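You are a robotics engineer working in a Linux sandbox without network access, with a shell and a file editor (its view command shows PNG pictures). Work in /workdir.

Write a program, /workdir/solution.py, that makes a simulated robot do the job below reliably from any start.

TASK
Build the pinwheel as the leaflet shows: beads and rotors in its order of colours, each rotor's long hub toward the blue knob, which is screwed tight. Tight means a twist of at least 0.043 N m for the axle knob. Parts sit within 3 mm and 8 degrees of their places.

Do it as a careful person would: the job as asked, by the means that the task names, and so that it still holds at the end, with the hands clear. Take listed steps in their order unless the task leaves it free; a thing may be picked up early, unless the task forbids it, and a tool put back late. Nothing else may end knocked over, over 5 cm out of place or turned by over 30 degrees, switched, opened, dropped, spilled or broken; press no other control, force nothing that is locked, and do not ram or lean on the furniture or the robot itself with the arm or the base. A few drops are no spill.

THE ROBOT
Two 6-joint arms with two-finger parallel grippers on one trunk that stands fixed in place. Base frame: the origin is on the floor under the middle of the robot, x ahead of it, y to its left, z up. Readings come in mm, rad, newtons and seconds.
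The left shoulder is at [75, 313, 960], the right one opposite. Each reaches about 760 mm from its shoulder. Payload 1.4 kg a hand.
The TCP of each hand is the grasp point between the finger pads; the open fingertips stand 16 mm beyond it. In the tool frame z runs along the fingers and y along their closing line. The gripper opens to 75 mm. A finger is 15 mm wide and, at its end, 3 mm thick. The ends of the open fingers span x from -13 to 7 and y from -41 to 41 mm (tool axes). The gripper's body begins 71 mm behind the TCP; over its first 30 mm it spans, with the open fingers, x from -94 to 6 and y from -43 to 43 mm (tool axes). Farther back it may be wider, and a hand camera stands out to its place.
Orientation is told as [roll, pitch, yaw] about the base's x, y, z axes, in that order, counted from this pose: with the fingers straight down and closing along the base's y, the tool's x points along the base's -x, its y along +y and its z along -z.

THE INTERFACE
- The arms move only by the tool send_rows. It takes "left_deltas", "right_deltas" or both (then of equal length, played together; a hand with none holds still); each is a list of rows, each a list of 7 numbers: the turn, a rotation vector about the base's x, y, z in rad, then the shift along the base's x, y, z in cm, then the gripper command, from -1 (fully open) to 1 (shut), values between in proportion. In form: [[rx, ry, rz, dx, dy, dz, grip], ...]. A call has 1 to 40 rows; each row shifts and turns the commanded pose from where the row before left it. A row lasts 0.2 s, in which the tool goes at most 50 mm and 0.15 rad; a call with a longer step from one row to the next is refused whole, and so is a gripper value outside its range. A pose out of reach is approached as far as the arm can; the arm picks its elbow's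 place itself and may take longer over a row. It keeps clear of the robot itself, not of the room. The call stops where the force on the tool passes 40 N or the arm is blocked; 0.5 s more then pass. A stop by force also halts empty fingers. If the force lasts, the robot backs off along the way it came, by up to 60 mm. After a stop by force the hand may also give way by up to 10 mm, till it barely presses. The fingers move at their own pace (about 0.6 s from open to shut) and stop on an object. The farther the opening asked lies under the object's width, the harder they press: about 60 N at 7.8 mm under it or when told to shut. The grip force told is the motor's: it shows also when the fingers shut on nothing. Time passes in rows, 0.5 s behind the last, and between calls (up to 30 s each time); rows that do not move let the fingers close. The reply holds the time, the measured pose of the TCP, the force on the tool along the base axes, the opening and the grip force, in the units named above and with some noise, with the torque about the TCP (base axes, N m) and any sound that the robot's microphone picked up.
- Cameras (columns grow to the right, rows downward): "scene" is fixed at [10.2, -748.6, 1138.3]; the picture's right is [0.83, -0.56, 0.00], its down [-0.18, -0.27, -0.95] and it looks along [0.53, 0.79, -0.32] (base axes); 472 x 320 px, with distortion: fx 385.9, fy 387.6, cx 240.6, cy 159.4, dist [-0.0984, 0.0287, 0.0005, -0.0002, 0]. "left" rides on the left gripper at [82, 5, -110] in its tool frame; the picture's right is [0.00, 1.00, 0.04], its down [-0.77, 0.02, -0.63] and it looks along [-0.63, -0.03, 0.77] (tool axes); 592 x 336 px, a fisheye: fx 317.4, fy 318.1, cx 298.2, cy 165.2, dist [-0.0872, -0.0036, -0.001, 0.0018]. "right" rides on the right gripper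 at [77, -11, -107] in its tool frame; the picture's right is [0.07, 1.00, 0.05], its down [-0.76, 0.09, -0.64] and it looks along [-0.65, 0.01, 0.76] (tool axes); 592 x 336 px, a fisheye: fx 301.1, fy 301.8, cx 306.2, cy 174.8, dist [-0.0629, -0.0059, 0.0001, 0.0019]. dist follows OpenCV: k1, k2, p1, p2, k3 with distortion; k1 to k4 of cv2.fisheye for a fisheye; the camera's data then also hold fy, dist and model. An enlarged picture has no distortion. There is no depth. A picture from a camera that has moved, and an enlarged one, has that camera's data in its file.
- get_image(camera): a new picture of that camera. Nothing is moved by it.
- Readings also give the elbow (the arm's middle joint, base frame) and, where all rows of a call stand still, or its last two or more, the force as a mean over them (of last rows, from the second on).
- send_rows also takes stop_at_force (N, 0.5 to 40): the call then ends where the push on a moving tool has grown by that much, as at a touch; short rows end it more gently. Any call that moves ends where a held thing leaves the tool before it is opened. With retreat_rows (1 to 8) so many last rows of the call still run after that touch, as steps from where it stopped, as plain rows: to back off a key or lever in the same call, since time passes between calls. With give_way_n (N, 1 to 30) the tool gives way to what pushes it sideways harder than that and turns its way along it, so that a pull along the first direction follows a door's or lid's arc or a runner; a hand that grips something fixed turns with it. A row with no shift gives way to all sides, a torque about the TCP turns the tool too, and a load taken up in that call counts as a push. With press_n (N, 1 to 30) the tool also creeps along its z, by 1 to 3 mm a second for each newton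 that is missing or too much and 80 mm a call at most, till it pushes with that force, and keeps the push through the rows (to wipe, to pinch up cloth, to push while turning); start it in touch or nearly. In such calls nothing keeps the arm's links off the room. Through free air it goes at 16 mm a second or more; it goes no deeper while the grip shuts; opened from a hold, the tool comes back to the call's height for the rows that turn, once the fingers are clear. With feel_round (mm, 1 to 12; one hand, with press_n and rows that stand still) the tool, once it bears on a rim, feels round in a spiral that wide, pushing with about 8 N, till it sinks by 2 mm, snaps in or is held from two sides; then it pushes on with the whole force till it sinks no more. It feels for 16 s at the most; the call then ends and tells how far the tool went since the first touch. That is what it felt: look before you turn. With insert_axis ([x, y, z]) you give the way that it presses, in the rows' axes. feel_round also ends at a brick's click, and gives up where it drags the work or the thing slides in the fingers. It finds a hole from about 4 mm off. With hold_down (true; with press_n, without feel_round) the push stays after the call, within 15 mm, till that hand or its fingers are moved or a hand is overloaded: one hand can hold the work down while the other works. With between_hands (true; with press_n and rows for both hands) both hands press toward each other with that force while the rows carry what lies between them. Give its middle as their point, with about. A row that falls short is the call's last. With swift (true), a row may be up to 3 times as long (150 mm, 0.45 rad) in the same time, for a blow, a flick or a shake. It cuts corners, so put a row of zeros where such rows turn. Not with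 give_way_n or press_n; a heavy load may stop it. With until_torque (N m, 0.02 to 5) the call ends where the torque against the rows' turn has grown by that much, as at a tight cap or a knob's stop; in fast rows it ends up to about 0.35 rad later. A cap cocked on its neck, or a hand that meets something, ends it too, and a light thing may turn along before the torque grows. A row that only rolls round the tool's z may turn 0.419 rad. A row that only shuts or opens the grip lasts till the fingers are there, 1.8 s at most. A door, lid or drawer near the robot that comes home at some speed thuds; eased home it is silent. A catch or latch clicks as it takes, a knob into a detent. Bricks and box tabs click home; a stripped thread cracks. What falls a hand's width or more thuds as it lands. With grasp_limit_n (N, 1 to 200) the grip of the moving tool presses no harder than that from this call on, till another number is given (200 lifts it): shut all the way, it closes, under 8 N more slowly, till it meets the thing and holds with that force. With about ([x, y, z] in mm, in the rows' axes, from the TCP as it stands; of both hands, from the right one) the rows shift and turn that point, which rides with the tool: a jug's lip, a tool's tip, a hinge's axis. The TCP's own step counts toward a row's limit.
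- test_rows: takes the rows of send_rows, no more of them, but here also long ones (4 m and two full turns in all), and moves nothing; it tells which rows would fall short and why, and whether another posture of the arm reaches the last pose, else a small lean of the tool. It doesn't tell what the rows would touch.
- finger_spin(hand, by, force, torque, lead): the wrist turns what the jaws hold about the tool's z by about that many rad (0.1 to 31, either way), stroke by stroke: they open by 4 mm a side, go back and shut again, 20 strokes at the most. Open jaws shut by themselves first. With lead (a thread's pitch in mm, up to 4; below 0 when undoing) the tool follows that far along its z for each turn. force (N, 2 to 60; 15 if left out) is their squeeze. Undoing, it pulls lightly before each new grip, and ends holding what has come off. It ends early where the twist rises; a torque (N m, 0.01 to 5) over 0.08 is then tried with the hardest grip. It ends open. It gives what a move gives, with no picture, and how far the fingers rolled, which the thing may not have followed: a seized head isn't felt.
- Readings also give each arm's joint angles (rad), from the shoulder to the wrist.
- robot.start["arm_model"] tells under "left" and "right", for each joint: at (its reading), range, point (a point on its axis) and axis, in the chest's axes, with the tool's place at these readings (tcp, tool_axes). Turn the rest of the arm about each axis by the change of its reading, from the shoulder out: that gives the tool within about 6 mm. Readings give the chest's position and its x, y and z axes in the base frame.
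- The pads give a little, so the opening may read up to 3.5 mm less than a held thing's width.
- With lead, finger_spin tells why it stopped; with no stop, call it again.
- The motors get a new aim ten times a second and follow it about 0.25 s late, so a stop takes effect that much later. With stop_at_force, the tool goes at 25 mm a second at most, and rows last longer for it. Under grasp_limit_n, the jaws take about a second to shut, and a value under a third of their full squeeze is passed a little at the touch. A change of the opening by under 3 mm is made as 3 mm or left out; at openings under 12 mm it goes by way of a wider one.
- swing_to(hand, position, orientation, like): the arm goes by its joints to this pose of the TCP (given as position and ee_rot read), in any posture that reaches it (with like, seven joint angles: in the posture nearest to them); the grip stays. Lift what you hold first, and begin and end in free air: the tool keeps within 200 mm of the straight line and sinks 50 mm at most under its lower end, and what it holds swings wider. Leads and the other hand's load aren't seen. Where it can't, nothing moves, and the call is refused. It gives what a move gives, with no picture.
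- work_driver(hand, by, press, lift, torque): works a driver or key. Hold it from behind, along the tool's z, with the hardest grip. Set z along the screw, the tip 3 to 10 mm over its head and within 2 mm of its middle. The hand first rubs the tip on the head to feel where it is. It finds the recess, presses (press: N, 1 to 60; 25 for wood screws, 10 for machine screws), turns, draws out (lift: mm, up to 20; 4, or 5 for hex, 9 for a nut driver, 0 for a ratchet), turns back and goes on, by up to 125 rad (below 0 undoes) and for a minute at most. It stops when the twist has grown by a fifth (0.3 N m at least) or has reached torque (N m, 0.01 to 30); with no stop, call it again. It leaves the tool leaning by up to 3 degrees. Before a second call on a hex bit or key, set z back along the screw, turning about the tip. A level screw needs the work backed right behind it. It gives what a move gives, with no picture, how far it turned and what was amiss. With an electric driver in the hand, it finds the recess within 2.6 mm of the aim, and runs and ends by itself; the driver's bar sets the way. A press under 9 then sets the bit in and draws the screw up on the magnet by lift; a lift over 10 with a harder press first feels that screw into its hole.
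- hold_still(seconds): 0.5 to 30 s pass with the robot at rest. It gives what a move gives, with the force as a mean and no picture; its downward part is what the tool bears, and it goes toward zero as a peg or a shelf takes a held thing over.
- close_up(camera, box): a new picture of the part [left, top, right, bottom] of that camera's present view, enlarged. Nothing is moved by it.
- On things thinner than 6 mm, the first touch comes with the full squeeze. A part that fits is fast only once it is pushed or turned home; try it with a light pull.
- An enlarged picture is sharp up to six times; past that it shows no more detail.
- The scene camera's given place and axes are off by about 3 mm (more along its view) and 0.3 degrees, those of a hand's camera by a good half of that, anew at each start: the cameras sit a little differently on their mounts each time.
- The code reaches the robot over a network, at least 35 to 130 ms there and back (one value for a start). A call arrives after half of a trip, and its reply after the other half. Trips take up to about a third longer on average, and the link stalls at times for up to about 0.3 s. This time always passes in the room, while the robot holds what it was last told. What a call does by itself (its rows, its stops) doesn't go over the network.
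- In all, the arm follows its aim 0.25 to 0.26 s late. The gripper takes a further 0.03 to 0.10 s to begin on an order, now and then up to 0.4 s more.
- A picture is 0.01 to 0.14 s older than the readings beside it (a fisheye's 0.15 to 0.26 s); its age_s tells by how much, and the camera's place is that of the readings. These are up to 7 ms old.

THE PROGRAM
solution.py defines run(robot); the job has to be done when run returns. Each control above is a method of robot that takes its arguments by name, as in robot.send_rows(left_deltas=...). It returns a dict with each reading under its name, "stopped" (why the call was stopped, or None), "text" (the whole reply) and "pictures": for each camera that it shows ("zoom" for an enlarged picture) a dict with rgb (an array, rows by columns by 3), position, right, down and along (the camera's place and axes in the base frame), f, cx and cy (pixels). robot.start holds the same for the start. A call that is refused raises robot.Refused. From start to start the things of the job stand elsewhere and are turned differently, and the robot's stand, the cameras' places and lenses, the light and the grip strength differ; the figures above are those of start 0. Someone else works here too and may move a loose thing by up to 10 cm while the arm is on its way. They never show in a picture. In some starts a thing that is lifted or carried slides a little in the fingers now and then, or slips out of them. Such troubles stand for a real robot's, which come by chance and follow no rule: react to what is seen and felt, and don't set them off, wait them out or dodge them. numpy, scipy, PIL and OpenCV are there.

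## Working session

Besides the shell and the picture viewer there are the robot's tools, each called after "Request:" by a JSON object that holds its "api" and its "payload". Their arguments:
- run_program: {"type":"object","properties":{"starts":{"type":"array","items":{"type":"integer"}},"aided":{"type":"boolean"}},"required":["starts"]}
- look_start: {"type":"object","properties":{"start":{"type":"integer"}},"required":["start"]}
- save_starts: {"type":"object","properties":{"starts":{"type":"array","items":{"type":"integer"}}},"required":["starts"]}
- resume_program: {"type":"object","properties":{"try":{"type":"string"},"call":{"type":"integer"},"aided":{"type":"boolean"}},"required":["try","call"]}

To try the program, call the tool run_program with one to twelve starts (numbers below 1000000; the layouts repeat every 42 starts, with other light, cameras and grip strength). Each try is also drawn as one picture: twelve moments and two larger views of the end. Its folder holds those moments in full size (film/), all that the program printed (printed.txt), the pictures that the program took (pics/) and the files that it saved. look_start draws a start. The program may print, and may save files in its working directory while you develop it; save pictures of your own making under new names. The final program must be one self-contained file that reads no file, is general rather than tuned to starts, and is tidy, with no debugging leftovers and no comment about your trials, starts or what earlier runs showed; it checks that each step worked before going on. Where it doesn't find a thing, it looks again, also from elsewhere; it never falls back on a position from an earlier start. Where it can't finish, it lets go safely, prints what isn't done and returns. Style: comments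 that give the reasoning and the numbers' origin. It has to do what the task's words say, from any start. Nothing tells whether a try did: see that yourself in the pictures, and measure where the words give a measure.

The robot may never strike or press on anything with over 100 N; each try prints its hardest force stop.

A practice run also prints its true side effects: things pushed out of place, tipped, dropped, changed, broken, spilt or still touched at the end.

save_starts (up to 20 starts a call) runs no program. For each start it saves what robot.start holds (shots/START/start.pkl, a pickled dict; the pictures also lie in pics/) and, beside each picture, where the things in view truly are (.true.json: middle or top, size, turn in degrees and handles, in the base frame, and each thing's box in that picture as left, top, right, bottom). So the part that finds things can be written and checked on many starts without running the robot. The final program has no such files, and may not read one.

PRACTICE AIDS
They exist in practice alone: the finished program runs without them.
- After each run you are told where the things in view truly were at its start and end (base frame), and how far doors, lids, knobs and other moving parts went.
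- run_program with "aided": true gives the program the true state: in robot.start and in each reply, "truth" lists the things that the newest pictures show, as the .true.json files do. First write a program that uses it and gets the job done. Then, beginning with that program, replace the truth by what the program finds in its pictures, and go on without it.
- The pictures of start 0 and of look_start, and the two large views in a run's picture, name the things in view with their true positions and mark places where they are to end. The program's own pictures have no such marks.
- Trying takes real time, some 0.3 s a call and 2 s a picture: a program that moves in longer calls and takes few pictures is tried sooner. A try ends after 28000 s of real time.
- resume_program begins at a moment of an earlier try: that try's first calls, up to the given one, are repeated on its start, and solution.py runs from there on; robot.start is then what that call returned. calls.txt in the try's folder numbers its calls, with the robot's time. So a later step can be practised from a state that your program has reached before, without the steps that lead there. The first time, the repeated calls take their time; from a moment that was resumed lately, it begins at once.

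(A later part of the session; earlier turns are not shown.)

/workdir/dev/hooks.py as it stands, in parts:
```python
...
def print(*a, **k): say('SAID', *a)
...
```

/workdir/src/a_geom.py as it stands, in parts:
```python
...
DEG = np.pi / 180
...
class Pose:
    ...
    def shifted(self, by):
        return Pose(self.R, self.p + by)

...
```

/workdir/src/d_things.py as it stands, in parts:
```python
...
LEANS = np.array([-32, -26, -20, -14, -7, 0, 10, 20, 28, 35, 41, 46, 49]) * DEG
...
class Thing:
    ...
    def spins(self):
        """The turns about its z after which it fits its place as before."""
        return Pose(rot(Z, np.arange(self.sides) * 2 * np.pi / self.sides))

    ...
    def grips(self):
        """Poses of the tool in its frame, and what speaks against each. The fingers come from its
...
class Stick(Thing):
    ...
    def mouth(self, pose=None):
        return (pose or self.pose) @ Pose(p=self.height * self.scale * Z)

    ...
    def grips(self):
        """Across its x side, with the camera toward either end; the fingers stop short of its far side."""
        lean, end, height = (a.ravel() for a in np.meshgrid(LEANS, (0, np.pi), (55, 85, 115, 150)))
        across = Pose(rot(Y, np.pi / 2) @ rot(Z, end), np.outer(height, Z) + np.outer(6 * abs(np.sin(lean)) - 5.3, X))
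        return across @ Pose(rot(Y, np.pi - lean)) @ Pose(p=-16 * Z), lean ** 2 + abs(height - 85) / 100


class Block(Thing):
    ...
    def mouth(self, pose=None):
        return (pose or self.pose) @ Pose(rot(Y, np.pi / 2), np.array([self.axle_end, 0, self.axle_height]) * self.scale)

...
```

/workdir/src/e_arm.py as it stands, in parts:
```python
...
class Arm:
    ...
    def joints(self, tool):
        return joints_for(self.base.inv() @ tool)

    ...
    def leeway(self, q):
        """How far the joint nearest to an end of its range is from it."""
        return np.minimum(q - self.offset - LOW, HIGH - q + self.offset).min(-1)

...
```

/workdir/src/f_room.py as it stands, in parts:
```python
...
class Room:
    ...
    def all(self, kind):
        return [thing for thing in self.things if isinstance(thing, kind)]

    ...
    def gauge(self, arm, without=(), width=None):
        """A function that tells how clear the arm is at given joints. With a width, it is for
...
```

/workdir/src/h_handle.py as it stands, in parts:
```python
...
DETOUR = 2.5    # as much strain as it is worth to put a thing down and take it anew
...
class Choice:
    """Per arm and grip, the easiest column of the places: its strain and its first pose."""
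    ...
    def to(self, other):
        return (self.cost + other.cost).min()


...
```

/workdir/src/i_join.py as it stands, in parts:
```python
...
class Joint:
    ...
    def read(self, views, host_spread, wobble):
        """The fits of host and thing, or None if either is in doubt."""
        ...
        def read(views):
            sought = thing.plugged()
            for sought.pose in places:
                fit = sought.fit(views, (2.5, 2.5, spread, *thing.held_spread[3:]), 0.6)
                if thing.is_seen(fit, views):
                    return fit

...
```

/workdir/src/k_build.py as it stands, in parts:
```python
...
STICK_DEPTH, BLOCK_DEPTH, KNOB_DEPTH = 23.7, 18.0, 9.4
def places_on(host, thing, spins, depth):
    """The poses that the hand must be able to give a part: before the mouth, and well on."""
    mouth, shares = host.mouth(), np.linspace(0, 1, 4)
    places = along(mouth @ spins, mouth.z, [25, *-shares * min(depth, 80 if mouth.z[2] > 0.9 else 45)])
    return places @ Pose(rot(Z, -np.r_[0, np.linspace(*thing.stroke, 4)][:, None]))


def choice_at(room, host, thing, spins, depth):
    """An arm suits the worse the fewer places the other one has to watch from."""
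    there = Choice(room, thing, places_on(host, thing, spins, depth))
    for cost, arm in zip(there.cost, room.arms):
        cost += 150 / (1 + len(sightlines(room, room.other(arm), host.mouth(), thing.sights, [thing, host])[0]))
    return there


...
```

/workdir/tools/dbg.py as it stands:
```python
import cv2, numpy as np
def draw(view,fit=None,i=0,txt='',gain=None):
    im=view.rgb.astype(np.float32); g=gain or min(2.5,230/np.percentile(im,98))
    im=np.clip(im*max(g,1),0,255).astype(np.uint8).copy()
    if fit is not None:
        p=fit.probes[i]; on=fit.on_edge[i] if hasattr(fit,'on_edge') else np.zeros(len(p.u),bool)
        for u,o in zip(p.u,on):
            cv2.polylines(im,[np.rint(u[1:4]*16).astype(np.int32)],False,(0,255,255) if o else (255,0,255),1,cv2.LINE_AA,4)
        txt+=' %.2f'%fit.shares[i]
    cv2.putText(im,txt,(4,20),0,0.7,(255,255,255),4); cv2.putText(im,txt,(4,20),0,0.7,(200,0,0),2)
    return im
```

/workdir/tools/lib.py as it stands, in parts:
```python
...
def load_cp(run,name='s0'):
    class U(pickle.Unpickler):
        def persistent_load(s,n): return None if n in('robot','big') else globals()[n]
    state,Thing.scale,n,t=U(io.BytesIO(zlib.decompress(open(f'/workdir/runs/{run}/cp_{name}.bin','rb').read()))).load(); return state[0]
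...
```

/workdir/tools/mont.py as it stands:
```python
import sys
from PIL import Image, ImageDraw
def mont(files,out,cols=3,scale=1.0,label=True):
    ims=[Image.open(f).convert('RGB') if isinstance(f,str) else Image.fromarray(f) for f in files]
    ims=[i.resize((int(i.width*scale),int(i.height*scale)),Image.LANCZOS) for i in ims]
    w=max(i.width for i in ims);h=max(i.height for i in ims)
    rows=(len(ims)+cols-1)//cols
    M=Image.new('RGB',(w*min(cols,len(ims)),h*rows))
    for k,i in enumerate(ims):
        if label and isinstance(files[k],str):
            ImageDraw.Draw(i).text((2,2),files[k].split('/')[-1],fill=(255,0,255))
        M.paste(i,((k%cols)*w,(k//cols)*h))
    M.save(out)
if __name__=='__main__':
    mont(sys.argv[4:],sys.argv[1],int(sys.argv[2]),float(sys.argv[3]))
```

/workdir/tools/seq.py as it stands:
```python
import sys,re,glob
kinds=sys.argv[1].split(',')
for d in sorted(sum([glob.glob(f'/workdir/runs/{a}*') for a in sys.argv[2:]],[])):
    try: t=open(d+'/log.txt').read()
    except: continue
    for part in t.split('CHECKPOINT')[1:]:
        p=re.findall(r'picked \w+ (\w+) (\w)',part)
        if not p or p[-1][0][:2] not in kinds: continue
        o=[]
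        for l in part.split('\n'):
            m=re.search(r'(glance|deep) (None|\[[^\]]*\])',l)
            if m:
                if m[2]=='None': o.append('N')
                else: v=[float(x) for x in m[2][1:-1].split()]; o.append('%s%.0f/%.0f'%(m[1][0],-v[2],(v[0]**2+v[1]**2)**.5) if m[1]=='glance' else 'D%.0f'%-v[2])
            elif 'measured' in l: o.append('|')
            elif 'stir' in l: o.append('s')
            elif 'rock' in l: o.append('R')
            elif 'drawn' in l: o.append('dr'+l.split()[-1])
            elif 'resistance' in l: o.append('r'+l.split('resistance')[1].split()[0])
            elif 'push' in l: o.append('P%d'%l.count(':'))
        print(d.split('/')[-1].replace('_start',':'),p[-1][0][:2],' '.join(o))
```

Request:
{"api": "run_program", "payload": {"starts": [126,128,130,132,133,134,136,138,139,140,141,143]}}

```text
start 126: the program ran to its end; ended at 1929 s after 789 calls; force stops 0; side effects: none; picture: runs/055_start126/film.png
truly, at the start (base frame, mm): pinwheel foot middle [577.0, -6.0, 760.0], turned -73.0 degrees; square stick middle [519.0, 154.0, 761.0], turned 106.0 degrees; axle block middle [531.0, 223.0, 763.0], turned -85.0 degrees; pinwheel rotor middle [562.0, -191.0, 763.0], turned 127.0 degrees; large bead middle [682.0, 378.0, 759.0], turned 26.0 degrees; pinwheel rotor middle [450.0, -319.0, 763.0], turned 27.0 degrees; large bead middle [543.0, 331.0, 764.0], turned 100.0 degrees; pinwheel rotor middle [414.0, -187.0, 763.0], turned 144.0 degrees; large bead middle [535.0, 425.0, 759.0], turned -146.0 degrees; axle spacer middle [489.0, 265.0, 754.0], turned 93.0 degrees; axle spacer middle [415.0, 263.0, 754.0], turned 145.0 degrees; axle knob middle [570.0, -360.0, 757.0], turned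 -179.0 degrees; rotor tray middle [518.0, -262.0, 752.0], turned -84.0 degrees
truly, at the end (base frame, mm): pinwheel foot middle [575.0, -7.0, 760.0], turned -73.0 degrees; square stick middle [574.0, -8.0, 844.0], turned -73.0 degrees; axle block middle [522.0, -23.0, 932.0], turned -73.0 degrees; pinwheel rotor middle [538.0, -18.0, 935.0], turned 141.0 degrees; large bead middle [574.0, -9.0, 849.0], turned -28.0 degrees; pinwheel rotor middle [513.0, -26.0, 933.0], turned -74.0 degrees; large bead middle [575.0, -8.0, 820.0], turned 108.0 degrees; pinwheel rotor middle [489.0, -33.0, 932.0], turned -69.0 degrees; large bead middle [575.0, -8.0, 790.0], turned 168.0 degrees; axle spacer middle [473.0, -38.0, 931.0], turned -71.0 degrees; axle spacer middle [555.0, -14.0, 936.0], turned -69.0 degrees; axle knob middle [462.0, -41.0, 931.0], turned -75.0 degrees; rotor tray middle [518.0, -262.0, 752.0], turned -84.0 degrees; stick parts tray middle [523.0, 246.0, 754.0], turned -85.0 degrees
[395  884] SAID the yellow spacer isn't where it was; starting that step afresh
[788 1922] SAID The pinwheel is built and its knob is tight.

start 128: the program ran to its end; ended at 2038 s after 823 calls; force stops 0; side effects: none; picture: runs/055_start128/film.png
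truly, at the start (base frame, mm): pinwheel foot middle [418.0, -98.0, 752.0], turned 151.0 degrees; square stick middle [402.0, 34.0, 754.0], turned 81.0 degrees; axle block middle [374.0, 96.0, 756.0], turned 68.0 degrees; pinwheel rotor middle [504.0, -305.0, 754.0], turned 44.0 degrees; large bead middle [537.0, 183.0, 751.0], turned 170.0 degrees; pinwheel rotor middle [365.0, -461.0, 754.0], turned 108.0 degrees; large bead middle [355.0, 309.0, 751.0], turned 109.0 degrees; pinwheel rotor middle [346.0, -308.0, 754.0], turned -138.0 degrees; large bead middle [285.0, 235.0, 756.0], turned -42.0 degrees; axle spacer middle [232.0, 99.0, 741.0], turned 117.0 degrees; axle spacer middle [264.0, 37.0, 746.0], turned 103.0 degrees; axle knob middle [612.0, -459.0, 743.0], turned -86.0 degrees; stick parts tray middle [380.0, 136.0, 746.0], turned -85.0 degrees; rotor tray middle [440.0, -369.0, 744.0], turned -89.0 degrees; pinwheel leaflet middle [710.0, -37.0, 869.0], turned -83.0 degrees
truly, at the end (base frame, mm): pinwheel foot middle [418.0, -98.0, 752.0], turned 151.0 degrees; square stick middle [418.0, -100.0, 835.0], turned -119.0 degrees; axle block middle [394.0, -147.0, 921.0], turned -28.0 degrees; pinwheel rotor middle [402.0, -133.0, 924.0], turned 149.0 degrees; large bead middle [419.0, -101.0, 839.0], turned 150.0 degrees; pinwheel rotor middle [390.0, -155.0, 922.0], turned 156.0 degrees; large bead middle [418.0, -100.0, 811.0], turned 158.0 degrees; pinwheel rotor middle [378.0, -177.0, 921.0], turned -31.0 degrees; large bead middle [418.0, -99.0, 782.0], turned -72.0 degrees; axle spacer middle [370.0, -192.0, 920.0], turned 152.0 degrees; axle spacer middle [410.0, -118.0, 925.0], turned 151.0 degrees; axle knob middle [364.0, -202.0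, 920.0], turned 144.0 degrees; rotor tray middle [441.0, -369.0, 744.0], turned -89.0 degrees; stick parts tray middle [379.0, 135.0, 746.0], turned -85.0 degrees
[492 1070] SAID no grip suits the yellow spacer; starting that step afresh
[505 1104] SAID no grip suits the yellow spacer; starting that step afresh
[517 1132] SAID no grip suits the yellow spacer; starting that step afresh
[529 1155] SAID no grip suits the yellow spacer; starting that step afresh
[541 1181] SAID no grip suits the yellow spacer; starting that step afresh
[555 1211] SAID no grip suits the yellow spacer; starting that step afresh
[569 1239] SAID no grip suits the yellow spacer; starting that step afresh
[822 2031] SAID The pinwheel is built and its knob is tight.

start 130: the program ran to its end; ended at 1612 s after 664 calls; force stops 0; side effects: none; picture: runs/055_start130/film.png
truly, at the start (base frame, mm): pinwheel foot middle [524.0, 51.0, 759.0], turned 148.0 degrees; square stick middle [446.0, 201.0, 761.0], turned 89.0 degrees; axle block middle [470.0, 267.0, 763.0], turned -93.0 degrees; pinwheel rotor middle [611.0, -199.0, 761.0], turned -46.0 degrees; large bead middle [653.0, 364.0, 758.0], turned 50.0 degrees; pinwheel rotor middle [472.0, -254.0, 761.0], turned 136.0 degrees; large bead middle [387.0, 458.0, 758.0], turned 19.0 degrees; pinwheel rotor middle [484.0, -138.0, 761.0], turned 148.0 degrees; large bead middle [477.0, 469.0, 758.0], turned -113.0 degrees; axle spacer middle [364.0, 288.0, 753.0], turned -25.0 degrees; axle spacer middle [363.0, 250.0, 753.0], turned 15.0 degrees; axle knob middle [634.0, -292.0, 755.0], turned -82.0 degrees; stick parts tray middle [465.0, 292.0, 754.0], turned -93.0 degrees; rotor tray middle [558.0,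 -243.0, 751.0], turned -91.0 degrees
truly, at the end (base frame, mm): pinwheel foot middle [524.0, 51.0, 759.0], turned 148.0 degrees; square stick middle [523.0, 50.0, 841.0], turned 58.0 degrees; axle block middle [496.0, 5.0, 926.0], turned -32.0 degrees; pinwheel rotor middle [505.0, 19.0, 929.0], turned 151.0 degrees; large bead middle [524.0, 50.0, 846.0], turned 14.0 degrees; pinwheel rotor middle [492.0, -2.0, 928.0], turned -28.0 degrees; large bead middle [524.0, 50.0, 817.0], turned -85.0 degrees; pinwheel rotor middle [478.0, -23.0, 927.0], turned -28.0 degrees; large bead middle [524.0, 51.0, 788.0], turned 166.0 degrees; axle spacer middle [469.0, -38.0, 926.0], turned 148.0 degrees; axle knob middle [463.0, -47.0, 926.0], turned 150.0 degrees; stick parts tray middle [466.0, 294.0, 754.0], turned -94.0 degrees; rotor tray middle [558.0, -243.0, 751.0], turned -91.0 degrees
[663 1605] SAID The pinwheel is built and its knob is tight.

start 132: the program ran to its end; ended at 2203 s after 917 calls; force stops 0; side effects: none; picture: runs/055_start132/film.png
truly, at the start (base frame, mm): pinwheel foot middle [553.0, -158.0, 747.0], turned -84.0 degrees; square stick middle [528.0, 5.0, 747.0], turned 97.0 degrees; axle block middle [505.0, 89.0, 751.0], turned -66.0 degrees; pinwheel rotor middle [515.0, -352.0, 749.0], turned 35.0 degrees; large bead middle [690.0, 176.0, 746.0], turned -150.0 degrees; pinwheel rotor middle [385.0, -504.0, 749.0], turned -55.0 degrees; large bead middle [552.0, 285.0, 746.0], turned -25.0 degrees; pinwheel rotor middle [373.0, -317.0, 749.0], turned 144.0 degrees; large bead middle [421.0, 297.0, 746.0], turned 3.0 degrees; axle spacer middle [503.0, 37.0, 741.0], turned 50.0 degrees; axle spacer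 middle [373.0, 98.0, 736.0], turned 180.0 degrees; axle knob middle [570.0, -444.0, 743.0], turned -75.0 degrees; rotor tray middle [464.0, -415.0, 739.0], turned -92.0 degrees
truly, at the end (base frame, mm): pinwheel foot middle [547.0, -158.0, 747.0], turned -84.0 degrees; square stick middle [546.0, -159.0, 830.0], turned -84.0 degrees; axle block middle [493.0, -165.0, 916.0], turned -84.0 degrees; pinwheel rotor middle [509.0, -164.0, 919.0], turned 92.0 degrees; large bead middle [545.0, -159.0, 835.0], turned -128.0 degrees; pinwheel rotor middle [484.0, -166.0, 918.0], turned -82.0 degrees; large bead middle [546.0, -158.0, 806.0], turned -50.0 degrees; pinwheel rotor middle [459.0, -169.0, 917.0], turned -82.0 degrees; large bead middle [546.0, -158.0, 777.0], turned -159.0 degrees; axle spacer middle [443.0, -170.0, 916.0], turned 100.0 degrees; axle spacer middle [526.0, -162.0, 920.0], turned 100.0 degrees; axle knob middle [432.0, -171.0, 916.0], turned -86.0 degrees; rotor tray middle [464.0, -415.0, 739.0], turned -92.0 degrees; stick parts tray middle [519.0, 107.0, 742.0], turned -93.0 degrees
[509 1066] SAID the yellow spacer isn't seen at the brown block; starting that step afresh
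[702 1503] SAID the yellow spacer isn't where it was; starting that step afresh
[916 2194] SAID The pinwheel is built and its knob is tight.

start 133: the program ran to its end; ended at 1969 s after 810 calls; force stops 0; side effects: none; picture: runs/055_start133/film.png
truly, at the start (base frame, mm): pinwheel foot middle [587.0, -46.0, 756.0], turned -60.0 degrees; square stick middle [462.0, 116.0, 757.0], turned 88.0 degrees; axle block middle [464.0, 168.0, 762.0], turned -81.0 degrees; pinwheel rotor middle [586.0, -267.0, 758.0], turned 19.0 degrees; large bead middle [601.0, 277.0, 755.0], turned 150.0 degrees; pinwheel rotor middle [459.0, -364.0, 758.0], turned 104.0 degrees; large bead middle [433.0, 272.0, 761.0], turned 114.0 degrees; pinwheel rotor middle [447.0, -234.0, 758.0], turned -113.0 degrees; large bead middle [298.0, 187.0, 755.0], turned 136.0 degrees; axle spacer middle [316.0, 118.0, 745.0], turned -30.0 degrees; axle spacer middle [350.0, 114.0, 751.0], turned 31.0 degrees; axle knob middle [650.0, -360.0, 753.0], turned -129.0 degrees; stick parts tray middle [454.0, 191.0, 752.0], turned -81.0 degrees; rotor tray middle [540.0, -310.0, 749.0], turned -91.0 degrees
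truly, at the end (base frame, mm): pinwheel foot middle [587.0, -46.0, 756.0], turned -60.0 degrees; square stick middle [586.0, -47.0, 837.0], turned 120.0 degrees; axle block middle [542.0, -74.0, 921.0], turned -60.0 degrees; pinwheel rotor middle [556.0, -66.0, 924.0], turned -59.0 degrees; large bead middle [586.0, -48.0, 842.0], turned 120.0 degrees; pinwheel rotor middle [534.0, -79.0, 923.0], turned -136.0 degrees; large bead middle [586.0, -47.0, 814.0], turned 131.0 degrees; pinwheel rotor middle [513.0, -91.0, 922.0], turned -63.0 degrees; large bead middle [587.0, -46.0, 785.0], turned 108.0 degrees; axle spacer middle [499.0, -99.0, 921.0], turned 107.0 degrees; axle knob middle [490.0, -105.0, 921.0], turned -65.0 degrees; rotor tray middle [540.0, -310.0, 749.0], turned -91.0 degrees; stick parts tray middle [454.0, 191.0, 752.0], turned -81.0 degrees
[809 1960] SAID The pinwheel is built and its knob is tight.

start 134: the program ran to its end; ended at 1936 s after 795 calls; force stops 0; side effects: none; picture: runs/055_start134/film.png
truly, at the start (base frame, mm): pinwheel foot middle [571.0, -159.0, 758.0], turned -23.0 degrees; square stick middle [462.0, -7.0, 759.0], turned 79.0 degrees; axle block middle [479.0, 72.0, 763.0], turned -92.0 degrees; pinwheel rotor middle [479.0, -412.0, 760.0], turned -60.0 degrees; large bead middle [575.0, 130.0, 763.0], turned -14.0 degrees; pinwheel rotor middle [317.0, -511.0, 760.0], turned 8.0 degrees; large bead middle [510.0, 266.0, 757.0], turned 1.0 degrees; pinwheel rotor middle [358.0, -378.0, 760.0], turned 160.0 degrees; large bead middle [449.0, 280.0, 757.0], turned 55.0 degrees; axle spacer middle [372.0, 46.0, 752.0], turned -123.0 degrees; axle spacer middle [404.0, 171.0,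 752.0], turned 37.0 degrees; axle knob middle [506.0, -560.0, 754.0], turned -66.0 degrees; stick parts tray middle [473.0, 97.0, 753.0], turned -92.0 degrees; rotor tray middle [418.0, -443.0, 749.0], turned -103.0 degrees
truly, at the end (base frame, mm): pinwheel foot middle [571.0, -159.0, 758.0], turned -23.0 degrees; square stick middle [571.0, -161.0, 844.0], turned -113.0 degrees; axle block middle [550.0, -212.0, 933.0], turned -23.0 degrees; pinwheel rotor middle [557.0, -196.0, 936.0], turned 159.0 degrees; large bead middle [571.0, -161.0, 849.0], turned -72.0 degrees; pinwheel rotor middle [547.0, -220.0, 935.0], turned 154.0 degrees; large bead middle [571.0, -160.0, 819.0], turned -134.0 degrees; pinwheel rotor middle [536.0, -244.0, 933.0], turned 57.0 degrees; large bead middle [571.0, -160.0, 789.0], turned -117.0 degrees; axle spacer middle [530.0, -260.0, 932.0], turned -24.0 degrees; axle knob middle [525.0, -270.0, 932.0], turned 157.0 degrees; rotor tray middle [418.0, -443.0, 749.0], turned -103.0 degrees; stick parts tray middle [473.0, 97.0, 753.0], turned -92.0 degrees
[794 1929] SAID The pinwheel is built and its knob is tight.

start 136: the program ran to its end; ended at 1951 s after 794 calls; force stops 0; side effects: none; picture: runs/055_start136/film.png
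truly, at the start (base frame, mm): pinwheel foot middle [465.0, -66.0, 763.0], turned -148.0 degrees; square stick middle [401.0, 138.0, 764.0], turned -71.0 degrees; axle block middle [385.0, 205.0, 766.0], turned -71.0 degrees; pinwheel rotor middle [508.0, -251.0, 764.0], turned -41.0 degrees; large bead middle [495.0, 400.0, 762.0], turned 50.0 degrees; pinwheel rotor middle [407.0, -419.0, 764.0], turned 152.0 degrees; large bead middle [374.0, 281.0, 766.0], turned 140.0 degrees; pinwheel rotor middle [366.0, -309.0, 765.0], turned -43.0 degrees; large bead middle [316.0, 401.0, 762.0], turned 54.0 degrees; axle spacer middle [244.0, 237.0, 756.0], turned 156.0 degrees; axle spacer middle [269.0, 160.0, 756.0], turned 2.0 degrees; axle knob middle [658.0, -280.0, 754.0], turned -131.0 degrees; stick parts tray middle [370.0, 228.0, 756.0], turned -71.0 degrees; rotor tray middle [478.0, -320.0, 754.0], turned -78.0 degrees; pinwheel leaflet middle [720.0, 64.0, 879.0], turned -80.0 degrees; brown carton left bottom flap middle [404.0, 69.0, 555.0], turned to 0.0 degrees (shut 90.0, open 0.0)
truly, at the end (base frame, mm): pinwheel foot middle [461.0, -62.0, 763.0], turned -146.0 degrees; square stick middle [460.0, -62.0, 848.0], turned -146.0 degrees; axle block middle [429.0, -17.0, 936.0], turned -146.0 degrees; pinwheel rotor middle [438.0, -31.0, 940.0], turned 32.0 degrees; large bead middle [460.0, -62.0, 853.0], turned -12.0 degrees; pinwheel rotor middle [423.0, -10.0, 938.0], turned -148.0 degrees; large bead middle [460.0, -62.0, 823.0], turned 162.0 degrees; pinwheel rotor middle [409.0, 12.0, 937.0], turned 16.0 degrees; large bead middle [461.0, -62.0, 793.0], turned -106.0 degrees; axle spacer middle [447.0, -45.0, 941.0], turned 30.0 degrees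; axle spacer middle [399.0, 27.0, 936.0], turned -163.0 degrees; axle knob middle [393.0, 36.0, 936.0], turned 27.0 degrees; rotor tray middle [478.0, -320.0, 754.0], turned -78.0 degrees; stick parts tray middle [370.0, 227.0, 756.0], turned -71.0 degrees
truly, parts that move: brown carton left bottom flap turns from 90 (shut) to 0 (open) degrees: 0 at the start, 0 to 0 on the way, 0 at the end; brown carton front bottom flap turns from 90 (shut) to 0 (open) degrees: 0 at the start, 0 to 0 on the way, 0 at the end; brown carton back bottom flap turns from 90 (shut) to 0 (open) degrees: 0 at the start, 0 to 0 on the way, 0 at the end; brown carton right bottom flap turns from 90 (shut) to 0 (open) degrees: -0 at the start, -0 to -0 on the way, -0 at the end
[793 1945] SAID The pinwheel is built and its knob is tight.

start 138: the program ran to its end; ended at 1724 s after 727 calls; force stops 0; side effects: none; picture: runs/055_start138/film.png
truly, at the start (base frame, mm): pinwheel foot middle [379.0, -117.0, 753.0], turned 127.0 degrees; square stick middle [407.0, 47.0, 755.0], turned 95.0 degrees; axle block middle [393.0, 108.0, 758.0], turned 94.0 degrees; pinwheel rotor middle [427.0, -400.0, 755.0], turned -137.0 degrees; large bead middle [324.0, 201.0, 757.0], turned 158.0 degrees; pinwheel rotor middle [297.0, -462.0, 755.0], turned 66.0 degrees; large bead middle [249.0, 265.0, 752.0], turned 75.0 degrees; pinwheel rotor middle [301.0, -302.0, 755.0], turned -29.0 degrees; large bead middle [487.0, 150.0, 757.0], turned 48.0 degrees; axle spacer middle [370.0, 194.0, 747.0], turned -43.0 degrees; axle spacer middle [304.0, 114.0, 747.0], turned 119.0 degrees; axle knob middle [520.0, -536.0, 744.0], turned -148.0 degrees; stick parts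 tray middle [400.0, 125.0, 747.0], turned -92.0 degrees; rotor tray middle [360.0, -403.0, 745.0], turned -97.0 degrees; pinwheel leaflet middle [664.0, -142.0, 870.0], turned -90.0 degrees
truly, at the end (base frame, mm): pinwheel foot middle [379.0, -117.0, 753.0], turned 127.0 degrees; square stick middle [378.0, -116.0, 835.0], turned -143.0 degrees; axle block middle [345.0, -75.0, 921.0], turned -143.0 degrees; pinwheel rotor middle [355.0, -88.0, 924.0], turned -138.0 degrees; large bead middle [378.0, -117.0, 840.0], turned 128.0 degrees; pinwheel rotor middle [340.0, -68.0, 923.0], turned -162.0 degrees; large bead middle [379.0, -117.0, 811.0], turned 83.0 degrees; pinwheel rotor middle [325.0, -48.0, 921.0], turned -139.0 degrees; large bead middle [379.0, -117.0, 782.0], turned -9.0 degrees; axle spacer middle [365.0, -102.0, 925.0], turned 38.0 degrees; axle spacer middle [314.0, -34.0, 920.0], turned 35.0 degrees; axle knob middle [308.0, -25.0, 920.0], turned -143.0 degrees; rotor tray middle [360.0, -403.0, 745.0], turned -97.0 degrees; stick parts tray middle [400.0, 123.0, 747.0], turned -92.0 degrees
[726 1717] SAID The pinwheel is built and its knob is tight.

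start 139: the program ran to its end; ended at 1472 s after 673 calls; force stops 0; side effects: none; picture: runs/055_start139/film.png
truly, at the start (base frame, mm): pinwheel foot middle [459.0, -72.0, 748.0], turned -82.0 degrees; square stick middle [419.0, 102.0, 747.0], turned 93.0 degrees; axle block middle [431.0, 186.0, 751.0], turned 120.0 degrees; pinwheel rotor middle [444.0, -280.0, 750.0], turned 149.0 degrees; large bead middle [586.0, 213.0, 747.0], turned -96.0 degrees; pinwheel rotor middle [299.0, -408.0, 750.0], turned -149.0 degrees; large bead middle [428.0, 388.0, 747.0], turned 94.0 degrees; pinwheel rotor middle [339.0, -225.0, 750.0], turned 61.0 degrees; large bead middle [388.0, 315.0, 751.0], turned -46.0 degrees; axle spacer middle [337.0, 168.0, 742.0], turned -77.0 degrees; axle spacer middle [282.0, 213.0, 737.0], turned 139.0 degrees; axle knob middle [507.0, -442.0, 744.0], turned -21.0 degrees; stick parts tray middle [431.0, 206.0, 742.0], turned -96.0 degrees; rotor tray middle [383.0, -320.0, 740.0], turned -94.0 degrees; pinwheel leaflet middle [729.0, -10.0, 865.0], turned -106.0 degrees
truly, at the end (base frame, mm): pinwheel foot middle [459.0, -72.0, 748.0], turned -82.0 degrees; square stick middle [459.0, -73.0, 829.0], turned 98.0 degrees; axle block middle [466.0, -125.0, 913.0], turned 8.0 degrees; pinwheel rotor middle [464.0, -108.0, 916.0], turned -11.0 degrees; large bead middle [460.0, -73.0, 833.0], turned -169.0 degrees; pinwheel rotor middle [467.0, -132.0, 915.0], turned 26.0 degrees; large bead middle [460.0, -73.0, 805.0], turned -58.0 degrees; pinwheel rotor middle [471.0, -156.0, 914.0], turned 10.0 degrees; large bead middle [460.0, -72.0, 777.0], turned 174.0 degrees; axle spacer middle [473.0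, -173.0, 913.0], turned 10.0 degrees; axle knob middle [507.0, -442.0, 744.0], turned -21.0 degrees; rotor tray middle [383.0, -320.0, 740.0], turned -94.0 degrees; stick parts tray middle [431.0, 206.0, 742.0], turned -96.0 degrees
[505 1110] SAID the yellow spacer isn't where it was; starting that step afresh
[570 1252] SAID no grip suits the blue knob; starting that step afresh
[582 1278] SAID no grip suits the blue knob; starting that step afresh
[594 1298] SAID no grip suits the blue knob; starting that step afresh
[608 1325] SAID no grip suits the blue knob; starting that step afresh
[622 1355] SAID no grip suits the blue knob; starting that step afresh
[636 1385] SAID no grip suits the blue knob; starting that step afresh
[648 1413] SAID no grip suits the blue knob; starting that step afresh
[660 1441] SAID no grip suits the blue knob; starting that step afresh
[672 1468] SAID The pinwheel isn't finished: the blue knob couldn't be fitted. Fitted so far: wooden stick, green bead, white bead, orange bead, brown block, yellow spacer, orange rotor, white rotor, green rotor, yellow spacer; all other parts are still to be fitted.

start 140: the program ran to its end; ended at 1823 s after 780 calls; force stops 0; side effects: none; picture: runs/055_start140/film.png
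truly, at the start (base frame, mm): pinwheel foot middle [399.0, -72.0, 749.0], turned -38.0 degrees; square stick middle [351.0, 112.0, 751.0], turned 97.0 degrees; axle block middle [349.0, 178.0, 754.0], turned -83.0 degrees; pinwheel rotor middle [453.0, -252.0, 751.0], turned -74.0 degrees; large bead middle [475.0, 372.0, 748.0], turned 7.0 degrees; pinwheel rotor middle [446.0, -387.0, 751.0], turned 130.0 degrees; large bead middle [346.0, 279.0, 753.0], turned -72.0 degrees; pinwheel rotor middle [348.0, -288.0, 751.0], turned 71.0 degrees; large bead middle [309.0, 374.0, 748.0], turned 105.0 degrees; axle spacer middle [223.0, 254.0, 743.0], turned 26.0 degrees; axle spacer middle [270.0, 128.0, 743.0], turned 100.0 degrees; axle knob middle [537.0, -369.0, 745.0], turned -121.0 degrees; stick parts tray middle [339.0, 203.0, 743.0], turned -83.0 degrees; rotor tray middle [423.0, -315.0, 741.0], turned -76.0 degrees; pinwheel leaflet middle [685.0, 27.0, 866.0], turned -76.0 degrees
truly, at the end (base frame, mm): pinwheel foot middle [399.0, -71.0, 749.0], turned -38.0 degrees; square stick middle [398.0, -73.0, 833.0], turned 52.0 degrees; axle block middle [365.0, -115.0, 921.0], turned -38.0 degrees; pinwheel rotor middle [375.0, -103.0, 925.0], turned -34.0 degrees; large bead middle [399.0, -74.0, 838.0], turned -129.0 degrees; pinwheel rotor middle [359.0, -123.0, 923.0], turned 146.0 degrees; large bead middle [399.0, -73.0, 809.0], turned -39.0 degrees; pinwheel rotor middle [343.0, -143.0, 922.0], turned 138.0 degrees; large bead middle [399.0, -72.0, 779.0], turned -17.0 degrees; axle spacer middle [332.0, -156.0, 921.0], turned 142.0 degrees; axle knob middle [325.0, -165.0, 921.0], turned -38.0 degrees; rotor tray middle [423.0, -315.0, 741.0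], turned -76.0 degrees; stick parts tray middle [338.0, 206.0, 743.0], turned -83.0 degrees
[779 1815] SAID The pinwheel is built and its knob is tight.

start 141: the program ran to its end; ended at 1708 s after 717 calls; force stops 0; side effects: none; picture: runs/055_start141/film.png
truly, at the start (base frame, mm): pinwheel foot middle [451.0, -118.0, 746.0], turned -157.0 degrees; square stick middle [388.0, 49.0, 748.0], turned 84.0 degrees; axle block middle [390.0, 115.0, 750.0], turned -97.0 degrees; pinwheel rotor middle [380.0, -338.0, 748.0], turned -16.0 degrees; large bead middle [586.0, 217.0, 745.0], turned -57.0 degrees; pinwheel rotor middle [274.0, -443.0, 748.0], turned 32.0 degrees; large bead middle [433.0, 300.0, 745.0], turned -41.0 degrees; pinwheel rotor middle [260.0, -323.0, 748.0], turned -168.0 degrees; large bead middle [352.0, 324.0, 745.0], turned 86.0 degrees; axle spacer middle [320.0, 83.0, 740.0], turned -155.0 degrees; axle spacer middle [324.0, 206.0, 740.0], turned -85.0 degrees; axle knob middle [478.0, -448.0, 742.0], turned 28.0 degrees; stick parts tray middle [387.0, 139.0, 740.0], turned -97.0 degrees; rotor tray middle [345.0, -394.0, 738.0], turned -87.0 degrees; pinwheel leaflet middle [693.0, -100.0, 863.0], turned -96.0 degrees
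truly, at the end (base frame, mm): pinwheel foot middle [450.0, -117.0, 746.0], turned -157.0 degrees; square stick middle [449.0, -116.0, 831.0], turned 23.0 degrees; axle block middle [427.0, -66.0, 919.0], turned -157.0 degrees; pinwheel rotor middle [434.0, -83.0, 922.0], turned -159.0 degrees; large bead middle [448.0, -116.0, 836.0], turned -142.0 degrees; pinwheel rotor middle [424.0, -59.0, 921.0], turned -153.0 degrees; large bead middle [449.0, -116.0, 806.0], turned -64.0 degrees; pinwheel rotor middle [414.0, -36.0, 919.0], turned 23.0 degrees; large bead middle [449.0, -117.0, 777.0], turned 46.0 degrees; axle spacer middle [407.0, -20.0, 918.0], turned 21.0 degrees; axle spacer middle [441.0, -98.0, 923.0], turned -156.0 degrees; axle knob middle [402.0, -8.0, 918.0], turned -170.0 degrees; rotor tray middle [345.0, -394.0, 738.0], turned -87.0 degrees; stick parts tray middle [386.0, 137.0, 740.0], turned -96.0 degrees
[533 1161] SAID the yellow spacer isn't where it was; starting that step afresh
[716 1703] SAID The pinwheel is built and its knob is tight.

start 143: the program ran to its end; ended at 1806 s after 716 calls; force stops 0; side effects: none; picture: runs/055_start143/film.png
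truly, at the start (base frame, mm): pinwheel foot middle [503.0, 67.0, 750.0], turned 95.0 degrees; square stick middle [492.0, 257.0, 754.0], turned 106.0 degrees; axle block middle [454.0, 331.0, 757.0], turned 89.0 degrees; pinwheel rotor middle [588.0, -119.0, 752.0], turned -44.0 degrees; large bead middle [557.0, 394.0, 754.0], turned 171.0 degrees; pinwheel rotor middle [480.0, -238.0, 752.0], turned 156.0 degrees; large bead middle [371.0, 512.0, 749.0], turned 28.0 degrees; pinwheel rotor middle [468.0, -94.0, 752.0], turned -122.0 degrees; large bead middle [304.0, 503.0, 749.0], turned -24.0 degrees; axle spacer middle [392.0, 293.0, 745.0], turned 18.0 degrees; axle spacer middle [360.0, 327.0, 745.0], turned -140.0 degrees; axle knob middle [678.0, -240.0, 746.0], turned -133.0 degrees; stick parts tray middle [460.0, 355.0, 746.0], turned -75.0 degrees; rotor tray middle [556.0, -150.0, 742.0], turned -79.0 degrees
truly, at the end (base frame, mm): pinwheel foot middle [503.0, 67.0, 750.0], turned 95.0 degrees; square stick middle [504.0, 66.0, 831.0], turned 95.0 degrees; axle block middle [509.0, 14.0, 916.0], turned 5.0 degrees; pinwheel rotor middle [508.0, 30.0, 919.0], turned -175.0 degrees; large bead middle [505.0, 66.0, 836.0], turned -174.0 degrees; pinwheel rotor middle [510.0, 5.0, 918.0], turned 8.0 degrees; large bead middle [504.0, 66.0, 808.0], turned -53.0 degrees; pinwheel rotor middle [512.0, -19.0, 917.0], turned 3.0 degrees; large bead middle [504.0, 67.0, 779.0], turned -7.0 degrees; axle spacer middle [513.0, -36.0, 916.0], turned -173.0 degrees; axle knob middle [514.0, -47.0, 916.0], turned 179.0 degrees; stick parts tray middle [460.0, 354.0, 746.0], turned -75.0 degrees; rotor tray middle [556.0, -150.0, 742.0], turned -79.0 degrees
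[715 1800] SAID The pinwheel is built and its knob is tight.
```

```bash
cd /workdir && python tools/seq.py kn 055; cat > /tmp/a139.py <<'EOF'
exec(open('/workdir/tools/lib.py').read())
run='055_start139'
room=load_cp(run,'s4'); block,stick=room.all(Block)[0],room.all(Stick)[0]
lying=block.pose
for k in range(4):
    trips = [(Choice.lying(room, block, lying), choice_at(room, stick, block, stick.spins()[[k]], BLOCK_DEPTH))]
    block.pose = stick.mouth().shifted(-BLOCK_DEPTH * Z) @ stick.spins()[k]; m=block.mouth()
    trips += [(Choice.lying(room, part, part.pose), choice_at(room, block, part, part.spins(), part.height + 15)) for part in room.all((Spacer, Rotor, Knob))]
    block.pose=lying
    print(k,m.p,m.z,np.array([min(a.to(b), a.cost.min() + b.cost.min() + DETOUR, 100) for a, b in trips]),np.array([b.cost.min() for a,b in trips]))
    print('   knob',trips[-1][1].cost)
room=load_cp(run,'s10'); block,knob=room.all(Block)[0],room.all(Knob)[0]; m=block.mouth(); print(m.p,m.z)
P=places_on(block,knob,knob.spins(),9.4); grips,_=knob.grips(); arm=room.right
q=arm.joints(P[:,None]@grips[:,None]); lw=arm.leeway(q).min(0); print(LEANS/DEG); print(lw.max(1))
g=room.gauge(arm,[knob],36)(q.reshape(-1,6)).reshape(q.shape[:-1]).min(0); print(np.where(lw>0,g,-99).max(1))
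for n in range(5,11):
    room=load_cp(run,'s%d'%n); m=room.all(Block)[0].mouth(); print(n,m.p,m.z)
EOF
python /tmp/a139.py; grep -E "picked" runs/055_start139/log.txt | cut -c1-120
```

```text
055:126 kn | N s N dr9.5 r-16 r-31 r82 r19 r-18 r74 r48 r68 r173
055:128 kn | g5/3 dr9.5 r2 r-1 r-9 r68 r-2 r-5 r32 r-9 r38 r-13 r113 r233
055:130 kn | g4/1 dr8.5 r11 r-20 r87 r209
055:132 kn | g1/2 dr9.5 r28 r23 r-5 r18 r-18 r-3 r-20 r-1 r22 r39 r141 r68
055:133 kn | g1/3 s g1/3 dr0.0 | g2/3 s g3/0 dr12.0 r19 r-40 r33 r-39 r4 r39 r153 r204
055:134 kn | g3/3 dr2.0 | g6/4 dr8.5 r20 r-15 r-36 r73 r31 r254 r122
055:136 kn | g4/0 dr10.0 r-20 r45 r10 r13 r30 r6 r12 r13 r113 r130
055:138 kn | g3/1 dr11.0 r-1 r57 r25 r21 r249 r116
055:140 kn | g4/4 dr11.0 r26 r-11 r0 r120 r-27 r-24 r14 r-53 r36 r173 r186
055:141 kn | g2/1 dr13.0 r-17 r10 r-1 r249 r174
055:143 kn | g5/1 dr10.5 r-8 r-29 r4 r78 r94
0 [345.4  -85.71 919.95] [-0.99 -0.14  0.  ] [ 5.93 14.45 14.34  3.86  3.7   3.86  7.53] [2.93 4.58 4.54 3.35 3.24 3.36 3.52]
   knob [[ 4.14  3.98  4.48  7.15  4.89 23.37   inf  8.08  4.93  4.71  4.63  4.62  4.77]
 [ 3.52  3.68  3.91  3.95  6.28   inf   inf   inf   inf   inf   inf   inf   inf]]
1 [ 473.2  -181.58  919.94] [ 0.14 -0.99  0.  ] [ 3.88 14.71 14.86  4.04  4.03  3.98  5.19] [3.1  5.38 5.39 3.47 3.46 3.46 3.5 ]
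   knob [[ inf  inf  inf  inf  inf  inf  inf  inf  inf  inf  inf  inf  inf]
 [ inf  inf  inf  inf  inf  inf  inf 8.31 3.5  4.53 7.77 7.24 7.42]]
2 [569.07 -53.78 919.34] [ 0.99  0.14 -0.  ] [  3.57 100.   100.   100.   100.   100.   100.  ] [2.94  inf  inf  inf  inf  inf  inf]
   knob [[inf inf inf inf inf inf inf inf inf inf inf inf inf]
 [inf inf inf inf inf inf inf inf inf inf inf inf inf]]
3 [441.27  42.09 919.35] [-0.14  0.99 -0.  ] [ 3.83 26.01 34.61  8.84 10.71 10.37 81.88] [ 3.09 16.61 25.54  7.13  7.94  7.58 77.87]
   knob [[77.88 77.98 78.02 78.04 78.13 77.87   inf   inf   inf   inf   inf   inf   inf]
 [  inf   inf   inf   inf   inf   inf   inf   inf   inf   inf   inf   inf   inf]]
[ 473.78 -182.19  913.95] [ 0.14 -0.99 -0.06]
[-32. -26. -20. -14.  -7.   0.  10.  20.  28.  35.  41.  46.  49.]
[-0.19 -0.37 -0.77 -0.91 -0.88 -0.96 -0.72 -0.26 -0.12 -0.05 -0.01  0.01  0.02]
[-99.   -99.   -99.   -99.   -99.   -99.   -99.   -99.   -99.   -99.   -99.     9.19   9.22]
5 [ 473.   -182.38  916.08] [ 0.14 -0.99 -0.04]
6 [ 473.67 -182.27  914.91] [ 0.14 -0.99 -0.04]
7 [ 473.13 -182.21  914.24] [ 0.14 -0.99 -0.05]
8 [ 474.18 -182.15  914.06] [ 0.14 -0.99 -0.05]
9 [ 472.28 -182.33  913.83] [ 0.14 -0.99 -0.05]
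10 [ 473.78 -182.19  913.95] [ 0.14 -0.99 -0.06]
[147  338] picked wooden stick left [ 10.9   0.  115.4] [-1. -0.  0.] w 10.3 11.2 cost 2.2
[188  414] picked green bead left [-7.9 -0.  22.9] [ 0.7 -0.  -0.8] w 29.4 32.1 cost 3.9
[225  502] picked white bead left [-9.5 -0.  21.2] [ 0.8 -0.  -0.7] w 29.1 32.1 cost 3.1
[264  588] picked orange bead left [-7.1  0.  22.1] [ 0.8 -0.  -0.7] w 31.1 32.1 cost 3.5
[301  666] picked brown block left [-8.2 -0.  23. ] [ 0.7 -0.  -0.7] w 23.6 24.6 cost 3.9
[360  781] picked yellow spacer right [-5.2  0.  16.7] [ 0.8 -0.  -0.6] w 13.4 15.1 cost 15.4
[400  863] picked orange rotor right [-7.7 -0.  29.2] [ 0.7 -0.  -0.8] w 17.8 18.9 cost 4.2
[435  942] picked white rotor right [-6.6  0.  29.9] [ 0.6  0.  -0.8] w 17.2 18.9 cost 4.5
[473 1035] picked green rotor right [-6.7  0.  30.2] [ 0.6  0.  -0.8] w 16.7 18.9 cost 4.3
[526 1161] picked yellow spacer left [-1.3 -0.  16.6] [ 0. -0. -1.] w 13.6 15.1 cost 5.6
[539 1189] picked yellow spacer right [-8.9  0.  16.9] [ 0.8 -0.  -0.7] w 13.2 15.1 cost 7.5
```

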